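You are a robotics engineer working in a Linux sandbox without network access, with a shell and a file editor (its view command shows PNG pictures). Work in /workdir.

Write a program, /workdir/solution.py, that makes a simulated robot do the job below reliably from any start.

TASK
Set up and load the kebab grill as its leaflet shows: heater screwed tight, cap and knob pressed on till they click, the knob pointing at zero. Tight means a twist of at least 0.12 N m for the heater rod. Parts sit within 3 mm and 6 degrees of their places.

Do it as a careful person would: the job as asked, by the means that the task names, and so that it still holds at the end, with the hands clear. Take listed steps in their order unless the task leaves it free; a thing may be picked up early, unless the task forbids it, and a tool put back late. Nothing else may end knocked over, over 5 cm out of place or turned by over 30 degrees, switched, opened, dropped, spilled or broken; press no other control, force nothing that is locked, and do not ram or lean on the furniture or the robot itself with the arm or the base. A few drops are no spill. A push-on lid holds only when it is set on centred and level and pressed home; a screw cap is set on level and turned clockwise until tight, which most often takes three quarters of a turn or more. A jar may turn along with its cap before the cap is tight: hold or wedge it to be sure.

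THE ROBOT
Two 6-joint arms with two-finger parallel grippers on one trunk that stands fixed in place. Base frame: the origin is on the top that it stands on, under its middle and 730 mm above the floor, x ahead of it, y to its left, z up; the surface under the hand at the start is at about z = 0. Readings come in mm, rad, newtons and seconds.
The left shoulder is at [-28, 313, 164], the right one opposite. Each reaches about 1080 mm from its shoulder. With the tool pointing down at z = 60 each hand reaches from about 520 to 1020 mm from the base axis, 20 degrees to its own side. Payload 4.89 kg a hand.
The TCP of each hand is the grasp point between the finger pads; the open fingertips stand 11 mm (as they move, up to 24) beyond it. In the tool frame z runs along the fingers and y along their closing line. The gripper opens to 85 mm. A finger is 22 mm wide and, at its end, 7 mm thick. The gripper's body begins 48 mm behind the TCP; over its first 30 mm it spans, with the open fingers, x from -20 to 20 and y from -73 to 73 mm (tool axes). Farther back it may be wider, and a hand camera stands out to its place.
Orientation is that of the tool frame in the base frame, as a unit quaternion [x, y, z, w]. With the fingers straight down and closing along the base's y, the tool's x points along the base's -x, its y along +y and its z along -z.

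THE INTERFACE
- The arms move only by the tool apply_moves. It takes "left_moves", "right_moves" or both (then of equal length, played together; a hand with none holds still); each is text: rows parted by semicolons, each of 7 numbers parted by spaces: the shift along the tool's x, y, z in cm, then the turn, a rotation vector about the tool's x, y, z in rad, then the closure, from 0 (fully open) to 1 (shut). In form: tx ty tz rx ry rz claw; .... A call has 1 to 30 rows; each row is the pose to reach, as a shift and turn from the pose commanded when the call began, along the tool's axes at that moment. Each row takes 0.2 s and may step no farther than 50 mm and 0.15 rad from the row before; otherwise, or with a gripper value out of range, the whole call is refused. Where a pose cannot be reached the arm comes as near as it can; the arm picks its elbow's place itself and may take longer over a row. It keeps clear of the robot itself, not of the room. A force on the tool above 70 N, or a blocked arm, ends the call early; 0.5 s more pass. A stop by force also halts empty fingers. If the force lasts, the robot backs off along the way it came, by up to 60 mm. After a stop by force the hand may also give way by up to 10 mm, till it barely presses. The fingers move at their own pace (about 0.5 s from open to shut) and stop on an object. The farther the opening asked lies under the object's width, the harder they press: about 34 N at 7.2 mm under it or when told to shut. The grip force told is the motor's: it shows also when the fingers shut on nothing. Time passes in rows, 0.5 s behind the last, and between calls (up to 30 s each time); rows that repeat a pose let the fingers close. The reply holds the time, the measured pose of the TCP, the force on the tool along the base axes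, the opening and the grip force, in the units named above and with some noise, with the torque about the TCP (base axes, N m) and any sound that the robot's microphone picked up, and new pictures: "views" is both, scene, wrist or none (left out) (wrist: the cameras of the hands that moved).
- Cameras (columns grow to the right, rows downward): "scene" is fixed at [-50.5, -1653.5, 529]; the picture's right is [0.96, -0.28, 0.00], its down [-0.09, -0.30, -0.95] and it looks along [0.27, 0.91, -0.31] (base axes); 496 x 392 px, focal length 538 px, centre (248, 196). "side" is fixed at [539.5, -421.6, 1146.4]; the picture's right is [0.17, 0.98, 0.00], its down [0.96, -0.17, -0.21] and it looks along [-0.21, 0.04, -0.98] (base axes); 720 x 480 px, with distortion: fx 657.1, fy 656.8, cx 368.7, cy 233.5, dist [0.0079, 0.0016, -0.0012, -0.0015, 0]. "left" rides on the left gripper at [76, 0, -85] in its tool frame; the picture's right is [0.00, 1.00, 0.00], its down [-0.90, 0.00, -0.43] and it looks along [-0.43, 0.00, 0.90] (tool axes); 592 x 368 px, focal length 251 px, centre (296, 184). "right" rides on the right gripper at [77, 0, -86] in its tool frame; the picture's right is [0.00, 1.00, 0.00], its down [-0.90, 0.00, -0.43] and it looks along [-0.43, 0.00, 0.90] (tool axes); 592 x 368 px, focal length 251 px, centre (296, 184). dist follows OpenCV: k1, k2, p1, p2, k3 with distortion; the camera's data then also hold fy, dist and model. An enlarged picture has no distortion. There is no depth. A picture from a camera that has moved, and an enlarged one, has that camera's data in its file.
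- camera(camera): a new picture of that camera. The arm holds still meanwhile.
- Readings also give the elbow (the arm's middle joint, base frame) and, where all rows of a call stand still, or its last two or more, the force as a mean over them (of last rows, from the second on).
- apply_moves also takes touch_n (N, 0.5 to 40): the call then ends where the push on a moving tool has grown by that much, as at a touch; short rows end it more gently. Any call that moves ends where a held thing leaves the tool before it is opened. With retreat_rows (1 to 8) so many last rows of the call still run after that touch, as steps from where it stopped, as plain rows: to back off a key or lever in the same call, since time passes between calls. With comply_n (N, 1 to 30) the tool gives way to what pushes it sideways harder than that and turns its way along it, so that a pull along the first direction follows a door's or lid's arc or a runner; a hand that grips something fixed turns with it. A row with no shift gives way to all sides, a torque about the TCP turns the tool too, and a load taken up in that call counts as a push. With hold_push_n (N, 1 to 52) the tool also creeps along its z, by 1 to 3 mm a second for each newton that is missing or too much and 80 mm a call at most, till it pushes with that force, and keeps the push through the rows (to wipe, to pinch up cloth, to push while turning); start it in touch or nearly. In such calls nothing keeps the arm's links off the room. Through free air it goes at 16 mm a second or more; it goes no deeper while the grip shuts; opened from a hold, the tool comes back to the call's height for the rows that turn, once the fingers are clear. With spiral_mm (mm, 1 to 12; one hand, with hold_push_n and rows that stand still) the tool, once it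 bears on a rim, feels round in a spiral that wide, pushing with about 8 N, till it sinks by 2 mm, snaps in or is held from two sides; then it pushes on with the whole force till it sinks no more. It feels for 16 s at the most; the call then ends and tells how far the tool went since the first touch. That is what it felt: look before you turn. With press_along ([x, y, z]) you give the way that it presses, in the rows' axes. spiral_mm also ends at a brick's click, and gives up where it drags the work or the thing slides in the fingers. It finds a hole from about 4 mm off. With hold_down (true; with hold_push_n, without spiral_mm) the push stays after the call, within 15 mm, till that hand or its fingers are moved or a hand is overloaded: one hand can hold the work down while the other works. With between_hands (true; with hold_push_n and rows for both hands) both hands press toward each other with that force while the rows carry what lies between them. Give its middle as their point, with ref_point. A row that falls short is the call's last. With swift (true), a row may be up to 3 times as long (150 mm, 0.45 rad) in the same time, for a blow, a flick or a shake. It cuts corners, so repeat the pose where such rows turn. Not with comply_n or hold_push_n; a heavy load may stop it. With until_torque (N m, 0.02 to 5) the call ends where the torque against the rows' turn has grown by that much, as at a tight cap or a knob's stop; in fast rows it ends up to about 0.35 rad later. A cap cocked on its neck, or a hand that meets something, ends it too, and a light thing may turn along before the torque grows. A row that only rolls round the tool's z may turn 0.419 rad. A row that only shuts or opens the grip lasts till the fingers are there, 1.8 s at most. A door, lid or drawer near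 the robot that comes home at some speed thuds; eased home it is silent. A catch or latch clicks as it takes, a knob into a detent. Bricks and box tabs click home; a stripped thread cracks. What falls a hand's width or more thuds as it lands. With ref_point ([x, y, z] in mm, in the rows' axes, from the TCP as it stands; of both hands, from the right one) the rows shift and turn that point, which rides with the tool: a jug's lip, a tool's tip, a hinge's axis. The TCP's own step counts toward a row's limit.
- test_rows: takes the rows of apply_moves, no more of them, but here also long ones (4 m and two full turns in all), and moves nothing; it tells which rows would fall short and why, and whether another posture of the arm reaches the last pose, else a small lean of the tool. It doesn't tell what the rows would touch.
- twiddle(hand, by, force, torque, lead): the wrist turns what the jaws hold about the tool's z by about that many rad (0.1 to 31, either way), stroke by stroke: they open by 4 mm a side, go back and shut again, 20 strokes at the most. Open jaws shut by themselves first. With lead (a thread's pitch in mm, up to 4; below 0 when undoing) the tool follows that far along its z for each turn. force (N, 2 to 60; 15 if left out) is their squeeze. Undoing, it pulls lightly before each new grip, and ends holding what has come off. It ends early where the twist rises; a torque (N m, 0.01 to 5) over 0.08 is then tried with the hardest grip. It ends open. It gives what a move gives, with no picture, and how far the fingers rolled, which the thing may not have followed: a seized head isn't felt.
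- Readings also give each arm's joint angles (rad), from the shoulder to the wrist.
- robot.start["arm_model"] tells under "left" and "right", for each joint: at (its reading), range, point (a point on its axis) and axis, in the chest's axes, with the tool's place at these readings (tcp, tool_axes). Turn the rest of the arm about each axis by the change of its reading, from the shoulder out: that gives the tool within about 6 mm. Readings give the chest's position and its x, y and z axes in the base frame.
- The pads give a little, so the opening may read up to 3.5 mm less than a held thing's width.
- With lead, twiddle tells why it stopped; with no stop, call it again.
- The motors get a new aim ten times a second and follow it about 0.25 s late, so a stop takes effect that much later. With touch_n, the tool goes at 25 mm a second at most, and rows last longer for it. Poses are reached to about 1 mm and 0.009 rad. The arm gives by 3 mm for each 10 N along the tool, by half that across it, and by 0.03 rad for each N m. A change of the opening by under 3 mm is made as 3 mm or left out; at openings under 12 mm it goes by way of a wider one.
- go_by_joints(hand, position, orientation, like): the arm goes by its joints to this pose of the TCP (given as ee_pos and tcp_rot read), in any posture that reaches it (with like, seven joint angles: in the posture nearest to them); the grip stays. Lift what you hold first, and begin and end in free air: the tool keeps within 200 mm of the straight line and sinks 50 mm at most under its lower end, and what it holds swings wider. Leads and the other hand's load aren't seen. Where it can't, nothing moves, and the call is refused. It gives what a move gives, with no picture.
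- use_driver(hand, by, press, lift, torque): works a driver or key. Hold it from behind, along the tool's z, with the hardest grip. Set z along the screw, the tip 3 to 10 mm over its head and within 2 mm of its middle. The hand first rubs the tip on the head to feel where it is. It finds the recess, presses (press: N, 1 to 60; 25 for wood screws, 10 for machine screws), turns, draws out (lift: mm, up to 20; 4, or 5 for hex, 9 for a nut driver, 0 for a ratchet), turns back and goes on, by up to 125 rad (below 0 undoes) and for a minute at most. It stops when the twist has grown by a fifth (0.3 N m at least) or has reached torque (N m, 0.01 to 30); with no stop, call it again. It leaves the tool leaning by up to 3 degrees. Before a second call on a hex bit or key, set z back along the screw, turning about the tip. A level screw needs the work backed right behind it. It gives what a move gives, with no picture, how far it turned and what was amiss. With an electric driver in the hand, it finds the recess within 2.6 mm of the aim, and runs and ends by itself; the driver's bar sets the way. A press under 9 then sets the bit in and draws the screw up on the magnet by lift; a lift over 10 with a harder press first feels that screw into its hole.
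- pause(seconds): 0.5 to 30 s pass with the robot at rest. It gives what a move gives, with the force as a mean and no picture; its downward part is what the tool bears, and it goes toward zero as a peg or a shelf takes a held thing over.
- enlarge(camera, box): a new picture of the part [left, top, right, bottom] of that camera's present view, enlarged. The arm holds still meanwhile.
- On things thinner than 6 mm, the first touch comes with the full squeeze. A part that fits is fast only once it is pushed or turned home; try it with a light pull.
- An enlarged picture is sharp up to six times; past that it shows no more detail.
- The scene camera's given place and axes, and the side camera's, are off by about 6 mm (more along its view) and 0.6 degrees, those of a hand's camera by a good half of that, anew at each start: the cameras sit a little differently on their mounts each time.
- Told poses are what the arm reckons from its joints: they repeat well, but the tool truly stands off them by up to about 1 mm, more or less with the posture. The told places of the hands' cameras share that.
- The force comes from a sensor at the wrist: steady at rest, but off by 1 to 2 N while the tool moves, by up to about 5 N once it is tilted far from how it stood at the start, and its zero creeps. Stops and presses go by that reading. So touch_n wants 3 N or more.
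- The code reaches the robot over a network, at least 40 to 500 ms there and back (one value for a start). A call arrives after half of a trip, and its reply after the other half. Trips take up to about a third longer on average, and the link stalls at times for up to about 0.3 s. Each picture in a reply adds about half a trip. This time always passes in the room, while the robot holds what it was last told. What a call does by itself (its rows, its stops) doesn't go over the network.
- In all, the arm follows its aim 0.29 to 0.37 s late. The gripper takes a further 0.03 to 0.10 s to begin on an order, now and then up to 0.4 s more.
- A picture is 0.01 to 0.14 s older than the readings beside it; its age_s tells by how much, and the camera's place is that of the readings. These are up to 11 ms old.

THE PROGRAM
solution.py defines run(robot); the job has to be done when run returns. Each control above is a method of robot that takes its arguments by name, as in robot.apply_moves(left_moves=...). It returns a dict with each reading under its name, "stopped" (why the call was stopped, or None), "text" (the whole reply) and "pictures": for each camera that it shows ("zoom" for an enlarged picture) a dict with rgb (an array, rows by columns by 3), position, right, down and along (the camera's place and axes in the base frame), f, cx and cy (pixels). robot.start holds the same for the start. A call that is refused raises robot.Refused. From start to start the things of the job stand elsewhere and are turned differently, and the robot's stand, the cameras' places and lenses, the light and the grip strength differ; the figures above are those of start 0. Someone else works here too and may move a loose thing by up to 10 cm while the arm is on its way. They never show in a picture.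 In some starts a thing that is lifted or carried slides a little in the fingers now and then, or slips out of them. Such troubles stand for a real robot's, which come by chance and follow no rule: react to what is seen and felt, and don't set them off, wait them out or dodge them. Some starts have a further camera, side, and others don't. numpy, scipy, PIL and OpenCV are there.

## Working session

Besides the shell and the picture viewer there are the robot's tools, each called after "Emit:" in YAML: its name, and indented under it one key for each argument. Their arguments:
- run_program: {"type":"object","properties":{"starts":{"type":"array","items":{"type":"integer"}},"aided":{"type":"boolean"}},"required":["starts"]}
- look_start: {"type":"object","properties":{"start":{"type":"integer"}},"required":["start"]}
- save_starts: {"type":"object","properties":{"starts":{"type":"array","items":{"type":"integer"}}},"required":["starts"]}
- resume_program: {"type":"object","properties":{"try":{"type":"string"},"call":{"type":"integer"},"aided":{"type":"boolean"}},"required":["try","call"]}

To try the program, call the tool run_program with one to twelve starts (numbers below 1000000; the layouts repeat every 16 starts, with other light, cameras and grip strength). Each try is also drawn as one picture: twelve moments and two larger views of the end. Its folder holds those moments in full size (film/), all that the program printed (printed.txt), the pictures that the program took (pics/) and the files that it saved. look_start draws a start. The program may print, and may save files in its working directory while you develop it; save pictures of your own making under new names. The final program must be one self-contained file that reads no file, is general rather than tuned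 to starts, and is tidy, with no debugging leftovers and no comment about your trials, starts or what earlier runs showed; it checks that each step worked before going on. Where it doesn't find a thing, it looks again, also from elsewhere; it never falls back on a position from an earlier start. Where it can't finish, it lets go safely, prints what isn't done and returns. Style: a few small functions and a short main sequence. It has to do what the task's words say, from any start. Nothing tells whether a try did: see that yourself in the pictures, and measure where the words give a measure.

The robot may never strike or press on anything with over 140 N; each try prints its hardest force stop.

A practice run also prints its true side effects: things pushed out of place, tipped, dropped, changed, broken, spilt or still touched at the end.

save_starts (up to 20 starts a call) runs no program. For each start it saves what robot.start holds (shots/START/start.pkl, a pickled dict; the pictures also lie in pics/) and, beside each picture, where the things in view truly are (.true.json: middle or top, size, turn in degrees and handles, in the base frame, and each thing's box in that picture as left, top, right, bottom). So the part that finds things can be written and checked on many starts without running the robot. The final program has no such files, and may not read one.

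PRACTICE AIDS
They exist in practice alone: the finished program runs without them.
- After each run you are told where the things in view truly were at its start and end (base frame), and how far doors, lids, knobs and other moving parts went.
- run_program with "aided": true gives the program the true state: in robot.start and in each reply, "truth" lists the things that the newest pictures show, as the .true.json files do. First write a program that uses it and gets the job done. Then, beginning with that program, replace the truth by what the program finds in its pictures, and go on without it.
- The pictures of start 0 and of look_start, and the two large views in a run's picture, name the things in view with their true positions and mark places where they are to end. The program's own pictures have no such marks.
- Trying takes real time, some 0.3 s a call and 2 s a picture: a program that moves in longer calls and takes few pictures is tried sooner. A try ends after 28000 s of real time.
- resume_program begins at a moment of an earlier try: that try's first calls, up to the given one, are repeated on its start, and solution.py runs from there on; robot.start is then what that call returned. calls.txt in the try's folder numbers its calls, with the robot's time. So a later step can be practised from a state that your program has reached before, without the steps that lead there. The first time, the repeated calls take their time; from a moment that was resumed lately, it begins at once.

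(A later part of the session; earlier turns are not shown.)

```bash
cd /workdir && ls && ls src dev tmp | head -100 && wc -l src/* dev/*.py && cat src/10_base.py src/20_view.py
```

```text
dev
pics
runs
shots
solution.py
src
start0
tmp
dev:
__pycache__
body.py
build.sh
data.py
ex.py
kin.py
lib.py
m_survey.py
mont.py
st.py

src:
10_base.py
20_view.py
40_arm.py
50_world.py

tmp:
m.png
m2.png
mont.py
side0.png
side1.png
side2.png
side3.png
t.py
t2.py
tr.py
  179 src/10_base.py
   69 src/20_view.py
  165 src/40_arm.py
   73 src/50_world.py
   11 dev/body.py
   21 dev/data.py
   37 dev/ex.py
   29 dev/kin.py
  486 dev/lib.py
   27 dev/m_survey.py
   21 dev/mont.py
   16 dev/st.py
 1134 total
"""Sets up and loads the kebab grill: heater, glass tube, cap, drip cups, skewers, knob.

Lengths are in mm, angles in rad, and a pose is a 4 x 4 matrix (or a stack of them) in the base frame.
"""
from dataclasses import dataclass
from itertools import product

import cv2
import numpy as np
from scipy import ndimage
from scipy.optimize import least_squares
from scipy.spatial.transform import Rotation

cv2.setNumThreads(1)
X, Y, Z = np.eye(3)
rad, norm, inv = np.radians, np.linalg.norm, np.linalg.inv
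rng = np.random.default_rng(0)


class Trouble(Exception):
    """A step did not work, but may be tried again."""


# ---------------------------------------------------------------- geometry

def pose(axes=np.eye(3), place=(0, 0, 0)):
    axes, place = np.asarray(axes, float), np.asarray(place, float)
    T = np.zeros(np.broadcast_shapes(axes.shape[:-2], place.shape[:-1]) + (4, 4))
    T[..., :3, :3], T[..., :3, 3], T[..., 3, 3] = axes, place, 1
    return T


def shift(offset):
    return pose(place=offset)


def turn(axis, angle=1.0):
    vector = np.asarray(angle, float)[..., None] * axis
    return pose(Rotation.from_rotvec(vector.reshape(-1, 3)).as_matrix().reshape(vector.shape + (3,)))


def at(T):
    return T[..., :3, 3]


def axis_of(T):
    return T[..., :3, 2]


def apply(T, points):
    return points @ np.swapaxes(T[..., :3, :3], -1, -2) + T[..., None, :3, 3]


def dot(a, b):
    return (a * b).sum(-1)


def unit(v):
    return v / (norm(v, axis=-1, keepdims=True) + 1e-9)


def pointing(axis, place=(0, 0, 0), towards=(0.0007, 0.0011, 1)):
    """The pose whose z is the given axis and whose x is nearest to `towards`."""
    z = unit(np.asarray(axis, float))
    y = unit(np.cross(z, towards))
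    return pose(np.stack([np.cross(y, z), y, z], -1), place)


def rotvec(T):
    return Rotation.from_matrix(T[..., :3, :3]).as_rotvec()


def grid(*ranges):
    return np.stack(np.meshgrid(*ranges, indexing='ij'), -1).reshape(-1, len(ranges))


def circle(n):
    return np.arange(n) * 2 * np.pi / n


def cylinder(start, end, radius):
    return np.r_[start, end, radius]


def cylinder_distance(points, cylinders):
    """Distance from each point to the nearest of the solid cylinders."""
    start, end, radius = cylinders[:, :3], cylinders[:, 3:6], cylinders[:, 6]
    middle, axis, half = (start + end) / 2, unit(end - start), norm(end - start, axis=1) / 2
    along = points @ axis.T - dot(middle, axis)
    squared = dot(points, points)[..., None] - 2 * points @ middle.T + dot(middle, middle) - along ** 2
    a, r = np.abs(along) - half, np.sqrt(np.maximum(squared, 0)) - radius
    return np.where((a > 0) & (r > 0), np.sqrt(a * a + r * r), np.maximum(a, r)).min(-1)


# ---------------------------------------------------------------- the robot's body

MIRROR = {'right': np.array([1, 1, 1]), 'left': np.array([1, -1, 1])}
SHOULDER = np.array([60, -420, 164.0])
UPPER, FORE, SIDEWAYS, WRIST, TOOL = 425, 392, 134, 100, 242
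LIMITS = np.array([[-2.9, 2.9], [-1.6, 1.9], [0.25, 2.8], [-1.1, 4.7], [0.2, 2.9], [-3.0, 3.0]])
MAST = np.array([cylinder((12, 0, 0), (12, 0, 100), 48), cylinder((75, 0, 105), (-85, 0, 105), 32),
                 cylinder((14, 0, 110), (-180, 0, 860), 22), cylinder((-170, -130, 860), (-170, 130, 860), 90)])
CAMERA = pose([[0, -0.903, -0.43], [1, 0, 0], [0, -0.43, 0.903]], (77, 0, -86))
DOWN = turn(Y, np.pi)


def skeleton(side, q):
    """The arm's links as (start, end, radius), from the foot to the flange, and the tool's pose."""
    yaw, lean, bend, pitch, tilt, roll = np.moveaxis(np.asarray(q, float)[..., None], -2, 0)
    ahead = np.cos(yaw) * X + np.sin(yaw) * Y
    side_way = np.cross(Z, ahead)

    def leaning(angle):
        return np.sin(angle) * ahead + np.cos(angle) * Z

    base = SHOULDER + 0 * ahead
    elbow = base + UPPER * leaning(lean)
    wrist = elbow + FORE * leaning(lean + bend)
    link = leaning(lean + bend - pitch + np.pi / 2)
    z = side_way * np.cos(tilt) - leaning(lean + bend - pitch) * np.sin(tilt)
    x = -link * np.cos(roll) - np.cross(z, link) * np.sin(roll)
    knee = wrist + SIDEWAYS * side_way
    head = knee + WRIST * link
    links = [(base - 164 * Z, base + 10 * Z, 70), (base + 50 * side_way, base + 150 * side_way, 66),
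             (base + 138 * side_way, elbow + 138 * side_way, 54), (elbow + 150 * side_way, elbow + 10 * side_way, 68),
             (elbow + 7 * side_way, wrist + 7 * side_way, 48), (wrist - 20 * side_way, knee, 48),
             (knee - 22 * link, head, 48), (head - 22 * z, head + 85 * z, 46)]
    m = MIRROR[side]
    tool = pose(np.stack([x * m, np.cross(z * m, x * m), z * m], -1), (head + TOOL * z) * m)
    return [(a * m, b * m, r) for a, b, r in links], tool


def joints_for(side, T):
    """Joint angles that put the tool at these poses, in the arm's usual posture; NaN where there are none."""
    m = MIRROR[side]
    x, z = T[..., :3, 0] * m, axis_of(T) * m
    head = at(T) * m - TOOL * z - SHOULDER
    with np.errstate(invalid='ignore', divide='ignore'):
        yaw = np.arctan2(head[..., 1], head[..., 0]) - np.arcsin(SIDEWAYS / np.hypot(head[..., 0], head[..., 1]))
        ahead = np.cos(yaw)[..., None] * X + np.sin(yaw)[..., None] * Y
        link = unit(np.cross(z, np.cross(Z, ahead)))
        out, up = dot(head - WRIST * link, ahead), dot(head - WRIST * link, Z)
        bend = np.arccos((out ** 2 + up ** 2 - UPPER ** 2 - FORE ** 2) / (2 * UPPER * FORE))
        lean = np.arctan2(out, up) - np.arctan2(FORE * np.sin(bend), UPPER + FORE * np.cos(bend))
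        q = np.stack([yaw, lean, bend, lean + bend - np.arctan2(-link[..., 2], dot(link, ahead)),
                      np.arccos(dot(z, np.cross(Z, ahead))), np.arctan2(-dot(x, np.cross(z, link)), -dot(x, link))], -1)
    q = (q - LIMITS.mean(1) + np.pi) % (2 * np.pi) - np.pi + LIMITS.mean(1)
    return np.where(((q >= LIMITS[:, 0]) & (q <= LIMITS[:, 1])).all(-1, keepdims=True), q, np.nan)


def fingertip(opening):
    """How far the fingertips stand beyond the TCP."""
    return 24 - 13 * (min(opening, 85) / 85) ** 2.5


def hand_spheres(opening):
    """Spheres (x, y, z, radius) that cover the gripper and its camera, in the tool's frame."""
    y, tip = opening / 2, fingertip(opening)
    outer = np.array([0, 53 + 11 * opening / 85, -62 - 24 * opening / 85, 16])
    finger = [(x, y + 3.3, tip - z, 3.5) for x in (-7.5, 0, 7.5) for z in (3.5, 11, 19, 28)]
    finger += [(x, y + 8, tip - z, 5.5) for x in (-3, 3) for z in (11, 20, 29)]
    finger += [(x, y + out, tip - z, 12) for x in (-6, 6) for out, z in ((10, 43), (22, 50))]
    finger += [outer, (outer + (0, y + 22, tip - 50, 20)) / 2, (0, 15 + y / 3, -62, 21), (0, 27, -85, 21)]
    body = [(0, 0, -122, 44), (-44, 0, -94, 22), (-44, 0, -110, 22), (81, 0, -100, 24), (55, 0, -118, 12)]
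    return np.vstack([finger, np.multiply(finger, (1, -1, 1, 1)), body])


def link_spheres(links):
    """Spheres along the moving links: their centres, radii and link numbers."""
    spheres = [(a + (b - a) * t, r, k) for k, ((a, b, r), n) in enumerate(zip(links, (0, 3, 8, 3, 9, 4, 3, 4)))
               for t in np.linspace(0, 1, n)]
    centres, radii, numbers = zip(*spheres)
    return np.stack(centres, -2), np.array(radii, float), np.array(numbers)


def segment_distance(points, start, end):
    span = (end - start)[..., None, :]
    offset = points - start[..., None, :]
    return norm(offset - np.clip(dot(offset, span) / dot(span, span), 0, 1)[..., None] * span, axis=-1)


# ---------------------------------------------------------------- pictures

class View:
    """A picture with its camera's pose; `hidden` marks the pixels that show the robot itself."""

    def __init__(self, picture, mount=np.eye(4), robot_spheres=()):
        axes = Rotation.from_matrix(np.stack([picture[k] for k in ('right', 'down', 'along')], -1)).as_matrix()
        self.told = pose(axes, picture['position'])
        self.T = self.told @ mount
        self.f, self.centre = picture['f'], np.array([picture['cx'], picture['cy']]) - 0.5
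        self.rgb = picture['rgb']
        if picture.get('dist') is not None:
            K = np.array([[self.f, 0, self.centre[0]], [0, picture.get('fy', self.f), self.centre[1]], [0, 0, 1]])
            square = np.array([[self.f, 0, self.centre[0]], [0, self.f, self.centre[1]], [0, 0, 1]])
            self.rgb = cv2.undistort(self.rgb, K, np.array(picture['dist'], float), None, square)
        self.hidden = np.zeros(self.rgb.shape[:2], np.uint8)
        self.cache = {}
        for sphere in robot_spheres:
            self.hide(sphere[:3], sphere[3])

    def hide(self, centre, radius):
        outline = apply(pointing(centre - at(self.T), centre) @ turn(Z, circle(12)), radius * X[None])[:, 0]
        if self.depth(outline).min() > 5:
            cv2.fillConvexPoly(self.hidden, self.project(outline).round().astype(np.int32), 1)

    def depth(self, points):
        return (points - at(self.T)) @ axis_of(self.T)

    def project(self, points):
        local = (points - at(self.T)) @ self.T[:3, :3]
        return self.centre + self.f * local[..., :2] / np.maximum(local[..., 2:], 1)

    def ray(self, pixels):
        """The lines of sight through these pixels, one unit deep."""
        return (pixels - self.centre) / self.f @ self.T[:3, :2].T + axis_of(self.T)


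def sample(image, pixels, outside=0):
    """The image's values at these pixels, of any shape."""
    flat = np.asarray(pixels, np.float32).reshape(-1, 2)
    rows = np.resize(flat, (-(-len(flat) // 1024), 1024, 2))
    values = cv2.remap(image, rows, None, cv2.INTER_LINEAR, borderValue=(outside,) * 4)
    return values.reshape(rows.shape[0] * 1024, -1)[:len(flat)].reshape(pixels.shape[:-1] + image.shape[2:])


def stereo(a, b, middle, near, far):
    """Surface points around `middle`, between two depths, from two views that were taken side by side."""
    if (at(b.T) - at(a.T)) @ a.T[:3, 0] < 0:
        a, b = b, a
    base = at(b.T) - at(a.T)
    axes = pointing(base, towards=axis_of(a.T))[:3, :3] @ [[0, 0, 1], [0, -1, 0], [1, 0, 0]]
    least = int(a.f * norm(base) / far)
    count = (int(a.f * norm(base) / near) - least) // 16 * 16 + 16
    local = (middle - at(a.T)) @ axes
    height, width = a.hidden.shape
    pixels = grid(np.arange(height) - height / 2, np.arange(-count, width) - width / 2)[:, ::-1].reshape(height, -1, 2)
    rays = (pixels / a.f + local[:2] / local[2]) @ axes[:, :2].T + axes[:, 2]
    seen = [view.project(at(view.T) + 1000 * (rays - offset / a.f * axes[:, 0])) for view, offset in ((a, 0), (b, least))]
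    images = [cv2.GaussianBlur(sample(view.rgb, p), (0, 0), 0.8) for view, p in zip((a, b), seen)]
    matcher = cv2.StereoSGBM_create(0, count, 5, P1=600, P2=4000, disp12MaxDiff=1, preFilterCap=31, uniquenessRatio=10,
                                    speckleWindowSize=200, speckleRange=1, mode=cv2.STEREO_SGBM_MODE_SGBM_3WAY)
    disparity = matcher.compute(*images) / 16
    points = at(a.T) + rays * (a.f * norm(base) / (np.maximum(disparity, 1) + least))[..., None]
    good = (disparity > 1) & (disparity < count - 2)
    for view in (a, b):
        good &= sample(view.hidden, view.project(points), 1) == 0
    return points[good]
```

```bash
cd /workdir && cat src/40_arm.py src/50_world.py dev/m_survey.py dev/data.py dev/build.sh tmp/t.py
```

```text
# ---------------------------------------------------------------- the room and the arms

class Relief:
    """Heights over a grid of cells, and the distance from them."""

    def __init__(self, heights, corner, cell, reach):
        self.heights, self.corner, self.cell = heights, np.r_[corner, 0], cell
        levels = np.arange(0, heights.max() + reach + cell, cell)
        flat = np.stack([cv2.distanceTransform(np.uint8(heights < z), cv2.DIST_L2, 5) for z in levels])
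        flat = np.minimum(flat, reach / cell + 1) ** 2
        squared = flat.copy()
        for k in range(1, int(reach / cell) + 1):
            np.minimum(squared[k:], flat[:-k] + k * k, out=squared[k:])
        self.field = np.moveaxis((np.sqrt(squared) - 0.5) * cell, 0, -1)
        self.reach = reach

    def distance(self, points):
        cells = np.moveaxis((points - self.corner) / self.cell, -1, 0)
        distance = ndimage.map_coordinates(self.field, cells, order=1, cval=self.reach)
        return np.where(distance < self.reach - self.cell, distance, 1e3)

    def height(self, points):
        cells = np.moveaxis((points - self.corner)[..., :2] / self.cell, -1, 0)
        return ndimage.map_coordinates(self.heights, cells, order=0, cval=1e3)


class Arm:
    """One arm: its state, its camera, and its moves."""

    def __init__(self, world, side):
        self.world, self.side = world, side
        self.mount = np.eye(4)
        self.load = np.zeros((0, 4))
        self.closure = 0.0
        self.base = SHOULDER * MIRROR[side]

    def read(self, name):
        return np.array(self.world.readings[f'{self.side}_{name}'])

    @property
    def T(self):
        return pose(Rotation.from_quat(self.read('tcp_rot')).as_matrix(), self.read('ee_pos'))

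    @property
    def q(self):
        return np.delete(self.read('joint angles'), 2)

    @property
    def other(self):
        return next(arm for arm in self.world.arms if arm is not self)

    def spheres(self):
        centres, radii, _ = link_spheres(skeleton(self.side, self.q)[0])
        hand = hand_spheres(self.read('opening'))
        return np.vstack([np.c_[centres, radii], np.c_[apply(self.T, hand[:, :3]), hand[:, 3]]])

    def cylinders(self):
        links, tool = skeleton(self.side, self.q)
        links.append((at(tool) - 110 * axis_of(tool), at(tool) - 10 * axis_of(tool), 100))
        return np.array([cylinder(a - 0.7 * r * unit(b - a), b + 0.7 * r * unit(b - a), r) for a, b, r in links])

    def clearance(self, q, distance, opening=None, load=None):
        """How far the arm, its hand and its load keep from the robot and from all that `distance` knows."""
        q = np.asarray(q).reshape(-1, 6)
        result, valid = np.full(len(q), -1e3), np.isfinite(q).all(1)
        hand = hand_spheres(self.read('opening') if opening is None else opening)
        hand = np.vstack([hand, self.load if load is None else load])
        for chunk in np.array_split(np.flatnonzero(valid), valid.sum() // 200 + 1) if valid.any() else ():
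            links, tool = skeleton(self.side, q[chunk])
            centres, radii, numbers = link_spheres(links)
            centres = np.concatenate([centres, apply(tool, hand[:, :3])], 1)
            radii, numbers = np.r_[radii, hand[:, 3]], np.r_[numbers, np.full(len(hand), 8)]
            gaps = [(distance(centres) - radii).min(1)]
            for k, first in ((0, 4), (1, 5), (2, 5), (4, 7)):
                a, b, r = links[k]
                gaps.append((segment_distance(centres[:, numbers >= first], a, b) - radii[numbers >= first]).min(1) - r)
            head = (at(tool) - TOOL * axis_of(tool) - self.base) * MIRROR[self.side]
            gaps.append(head[:, 0] * np.cos(q[chunk, 0]) + head[:, 1] * np.sin(q[chunk, 0]) - 40)
            result[chunk] = np.min(gaps, 0)
        return result

    def move(self, targets, **options):
        """Plays tool poses as rows; the grip stays as self.closure says."""
        steps = inv(self.T) @ np.asarray(targets)
        return self.play(np.c_[at(steps) / 10, rotvec(steps)], **options)

    def play(self, rows, **options):
        text = ';'.join(' '.join(f'{v:.4f}' for v in (*row, self.closure)) for row in rows)
        return self.world.call('apply_moves', **{f'{self.side}_moves': text}, **options)

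    def follow(self, path, speed=32):
        """Goes along a path of joint angles, easing in and out."""
        for start, end in zip(path, path[1:]):
            tools = skeleton(self.side, np.linspace(start, end, 40))[1]
            steps = inv(tools[:-1]) @ tools[1:]
            pace = max(norm(at(steps), axis=1).max() / speed, norm(rotvec(steps), axis=1).max() / 0.12)
            count = int(39 * max(pace, np.abs(end - start).max() / 39 / 0.14)) + 3
            weights = np.minimum(np.minimum(np.arange(count) + 1, np.arange(count, 0, -1)) / 2.5, 1)
            tools = skeleton(self.side, start + (end - start) * (np.cumsum(weights) / weights.sum())[:, None])[1]
            for rows in np.array_split(tools, (count + 29) // 30):
                reply = self.move(rows)
                if reply['stopped'] or norm(at(self.T) - at(rows[-1])) > 12:
                    raise Trouble(f"the {self.side} arm was held up: {reply['stopped']}")

    def route(self, goal, distance, margin=14):
        """A path of joint angles to the goal that keeps clear: straight if possible, else by two random trees."""
        start = self.q
        ends = self.clearance([start, goal], distance)

        def free(a, b):
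            q = np.linspace(a, b, int(np.abs(b - a) @ (700, 700, 600, 400, 400, 200) / 18) + 2)
            near = [ends[k] - 1 + 50 * np.abs(q - end).max(1) for k, end in enumerate((start, goal))]
            return (self.clearance(q, distance) >= np.minimum(margin, np.minimum(*near))).all()

        trees = [[(start,)], [(goal,)]]
        path = [start, goal] if free(start, goal) else None
        for k in range(1500):
            if path:
                break
            grown, other = trees[k % 2], trees[1 - k % 2]
            aim = np.clip(start + (goal - start) * rng.random() + rng.normal(size=6) * (0.5 + k / 600), *LIMITS.T)
            branch = min(grown, key=lambda b: norm(b[-1] - aim))
            q = branch[-1] + (aim - branch[-1]) * min(1, rng.uniform(0.15, 0.8) / norm(aim - branch[-1]))
            if free(branch[-1], q):
                grown.append(branch + (q,))
                meeting = min(other, key=lambda b: norm(b[-1] - q))
                if free(q, meeting[-1]):
                    path = list(grown[-1] + meeting[::-1])[::-1 if k % 2 else 1]
        if not path:
            raise Trouble(f'no free way for the {self.side} arm')
        short = [0]
        while short[-1] < len(path) - 1:
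            i = short[-1]
            short.append(next(j for j in range(len(path) - 1, i, -1) if j == i + 1 or free(path[i], path[j])))
        return [path[i] for i in short]

    def travel(self, goal):
        self.follow(self.route(goal, self.world.obstacles(self)))

    def glide(self, target, step=20, **options):
        """Moves the tool in a straight line."""
        whole = inv(self.T) @ target
        count = int(max(norm(at(whole)) / step, norm(rotvec(whole)) / 0.08)) + 1
        share = np.linspace(0, 1, min(count, 30) + 1)[1:, None]
        return self.play(share * np.r_[at(whole) / 10, rotvec(whole)], **options)

    def grip(self, opening):
        self.closure = float(np.clip(1 - opening / 85, 0, 1))
        return self.play(np.zeros((1, 6)))

    def photo(self, middle=None, width=None):
        """A view from the hand's camera: all of it, or enlarged to a field of this width around a point."""
        if middle is None:
            picture = self.world.call('camera', camera=self.side)['pictures'][self.side]
        else:
            wide = self.world.wide[self.side]
            local = apply(inv(self.T @ CAMERA @ self.mount), middle[None])[0]
            size = np.array(wide['rgb'].shape[1::-1])
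            half = size / size[0] * np.clip(width * wide['f'] / local[2], size[0] / 6, size[0]) / 2
            centre = np.clip((wide['cx'], wide['cy']) + wide['f'] * local[:2] / local[2], half, size - half)
            box = np.r_[centre - half, centre + half].round().astype(int).tolist()
            picture = self.world.call('enlarge', camera=self.side, box=box)['pictures']['zoom']
        return View(picture, self.mount, self.world.robot_spheres())


class World:
    """The robot, and all that it knows of the table."""

    def __init__(self, robot):
        self.robot, self.readings = robot, dict(robot.start)
        self.wide = dict(robot.start['pictures'])
        self.arms = [Arm(self, 'left'), Arm(self, 'right')]
        self.parts, self.clouds = [], []
        self.room = None
        self.bounds = np.array([[-420, -1300], [720, 560]], float)

    def call(self, name, **arguments):
        try:
            reply = getattr(self.robot, name)(**arguments)
        except self.robot.Refused as refusal:
            raise Trouble(f'{name} was refused: {refusal}')
        self.readings.update(reply)
        return reply

    def robot_spheres(self):
        return np.vstack([arm.spheres() for arm in self.arms])

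    def obstacles(self, arm, without=(), floor=None):
        """The distance function of all that this arm has to keep clear of."""
        solids = np.vstack([MAST, arm.other.cylinders()] + [p.solids() for p in self.parts if p not in without])

        def distance(points):
            inside = np.minimum(points[..., :2] - self.bounds[0], self.bounds[1] - points[..., :2]).min(-1)
            gaps = [inside, cylinder_distance(points, solids), points[..., 2]]
            return np.min(gaps + [relief.distance(points) for relief in (self.room, floor) if relief], 0)
        return distance

    def look(self, middle, distance, width, arms=None, base=60, slants=(0, 18, 36), across=None, wide=False):
        """Takes a hand's camera to where it sees a point well; gives that arm and the views from two places."""
        options = []
        for arm in arms or self.arms:
            angles = grid(rad(slants), circle(8), circle(12))
            angles = angles[(angles[:, 0] > 0) | (angles[:, 1] == 0)]
            sight = (turn(Z, angles[:, 1]) @ turn(Y, angles[:, 0]) @ turn(Z, angles[:, 2] - angles[:, 1])
                     @ DOWN @ shift(-distance * Z))
            tools = np.stack([shift(middle) @ sight @ shift(s * base / 2 * X) @ turn(X, -rad(11)) @ inv(CAMERA)
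                              for s in (-1, 1)], 1)
            q = joints_for(arm.side, tools)
            cost = 6 * angles[:, 0] + 0.5 * np.abs(q[:, 0] - arm.q) @ (1, 1, 1, 0.5, 0.5, 0.3)
            if across is not None:
                cost += 8 * (1 - np.abs(sight[:, :3, 0] @ across))
            cost[~(np.abs(q[:, 0] - q[:, 1]).max(1) < 0.7)] = np.inf
            options += [(cost[k], arm, q[k]) for k in np.flatnonzero(np.isfinite(cost))]
        for _, arm, q in sorted(options, key=lambda option: option[0]):
            if arm.clearance(q, self.obstacles(arm), 85).min() > 15 and self.in_sight(arm, q, middle):
                break
        else:
            raise Trouble('no place to look from')
        arm.grip(85) if arm.closure else None
        views = []
        for k in range(2):
            arm.follow([arm.q, q[1]]) if k else arm.travel(q[0])
            self.call('pause', seconds=0.5)
            views += [arm.photo()] * wide + [arm.photo(middle, width)] if wide else [arm.photo(middle, width)]
        return arm, views

    def in_sight(self, arm, q, middle):
        links, tools = skeleton(arm.side, q)
        line = middle + (at(tools @ CAMERA)[:, None] - middle) * np.linspace(0.2, 0.9, 12)[:, None]
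        own = min((segment_distance(line, a, b) - r).min() for a, b, r in links[:6])
        return min(own, cylinder_distance(line, np.vstack([MAST, arm.other.cylinders()])).min()) > 20


def folded(yaw):
    """Joint angles that keep an arm up and out of the way."""
    return np.array([yaw, -0.15, 1.15, 1.0, np.pi / 2, yaw])

import pickle, time
def run(robot):
    gy=[t for t in robot.start['truth'] if t['name']=='grill base'][0]['centre'][1]
    w=World(robot); out={}
    for arm in w.arms:
        arm.glide(shift(100*Z)@arm.T, 30)
    for arm in w.arms:
        arm.travel(folded(arm.q[0]))
    w.call('pause',seconds=0.5)
    out['first']=[arm.photo() for arm in w.arms]
    w.room=Relief(np.full((100,250),300.),(-200,-1400),10,80); w.room.heights[:]=300
    h=np.full((100,250),300.); c=grid(np.arange(100)*10-200,np.arange(250)*10-1400).reshape(100,250,2)
    for a in w.arms: h[norm(c-a.base[:2],axis=-1)<290]=0
    w.room=Relief(h,(-200,-1400),10,80)
    far=w.arms[0] if gy+300<0 else w.arms[1]
    for k,dy in enumerate((390,130,-130,-390)):
        arms=[far] if dy>0 else [w.arms[1]]
        if dy==-130 and far.side=='left': far.travel(folded(0.3))
        if k==0 and far.side=='right': w.arms[0].travel(folded(-0.2))
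        try:
            t=time.time()
            arm,v=w.look(np.array([320,gy+dy,0.]),560,740,arms,base=70,across=X,wide=True)
            out[k]=(arm.side,v); print(k,arm.side,arm.q.round(2),at(v[0].T).round(),round(time.time()-t,1))
        except Trouble as e: print(k,e)
    for v in out['first']+sum([out[k][1] for k in range(4) if k in out],[]): pass
    pickle.dump({k:([x.__dict__ for x in v] if k=='first' else (v[0],[x.__dict__ for x in v[1]])) for k,v in out.items()},open('views.pkl','wb'))
import sys,glob,pickle,json,time; sys.path.insert(0,'/workdir/dev')
from lib import *
from PIL import Image
np.set_printoptions(precision=2,suppress=True,linewidth=160)
def mk(d):
    v=View.__new__(View); v.__dict__.update(d); v.cache={}; return v
def survey_views(s):
    f=sorted(glob.glob(f'/workdir/runs/01[01]_start{s}/views.pkl'))[-1]
    d=pickle.load(open(f,'rb'))
    return {k:([mk(x) for x in v] if k=='first' else (v[0],[mk(x) for x in v[1]])) for k,v in d.items()}
def truth(s):
    th={}
    for f in glob.glob(f'/workdir/shots/{s}/pics/*.true.json'):
        for t in json.load(open(f))['things']: th[(t['name'],tuple(t['centre']))]=t
    return list(th.values())
def tile(ims,cols):
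    H=max(i.shape[0] for i in ims); W=max(i.shape[1] for i in ims); rows=-(-len(ims)//cols)
    m=np.zeros((rows*H,cols*W,3),np.uint8)
    for k,im in enumerate(ims): m[k//cols*H:k//cols*H+im.shape[0],k%cols*W:k%cols*W+im.shape[1]]=im
    return m
def show(im,name='m'): Image.fromarray(im).save(f'/workdir/tmp/{name}.png')
#!/bin/bash
# usage: build.sh [extra files...]  -> solution.py
cd /workdir; cat src/[0-8]*.py "$@" > solution.py; cat src/[0-8]*.py > dev/lib.py
import sys; sys.path.insert(0,'/workdir/dev')
from data import *
ims=[]
for s in range(16):
    d=survey_views(s); gy=[t for t in truth(s) if t['name']=='grill base'][0]['centre'][1]
    P=np.c_[grid(np.arange(690,-40,-1.4),gy+np.arange(620,-620,-1.4)),np.full(522*886,10.)].reshape(522,886,3)
    im=np.zeros((522,886,3),np.uint8); best=np.full((522,886),1e9)
    for k in range(4):
        if k not in d: continue
        for v in d[k][1][1::2]:
            uv=v.project(P); c=np.abs(P[...,1]-(gy+(390,130,-130,-390)[k]))+1000*sample(v.hidden,uv,1)+5000*(sample(v.hidden*0,uv,1))
            m=c<best; im[m]=sample(v.rgb,uv)[m]; best[m]=c[m]
    cv2.putText(im,str(s),(5,25),0,0.9,(255,255,0),2)
    ims.append(im)
for g in range(4): show(tile(ims[4*g:4*g+4],2),f'o{g}')
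```

```bash
cd /workdir && sed -i 's/1000\*sample(v.hidden,uv,1)+5000\*(sample(v.hidden\*0,uv,1))/1000.*sample(v.hidden,uv,1)+5000.*(sample(v.hidden*0,uv,1))/' tmp/t.py && python3 tmp/t.py && ls tmp
```

```text
m.png
m2.png
mont.py
o0.png
o1.png
o2.png
o3.png
side0.png
side1.png
side2.png
side3.png
t.py
t2.py
tr.py
```

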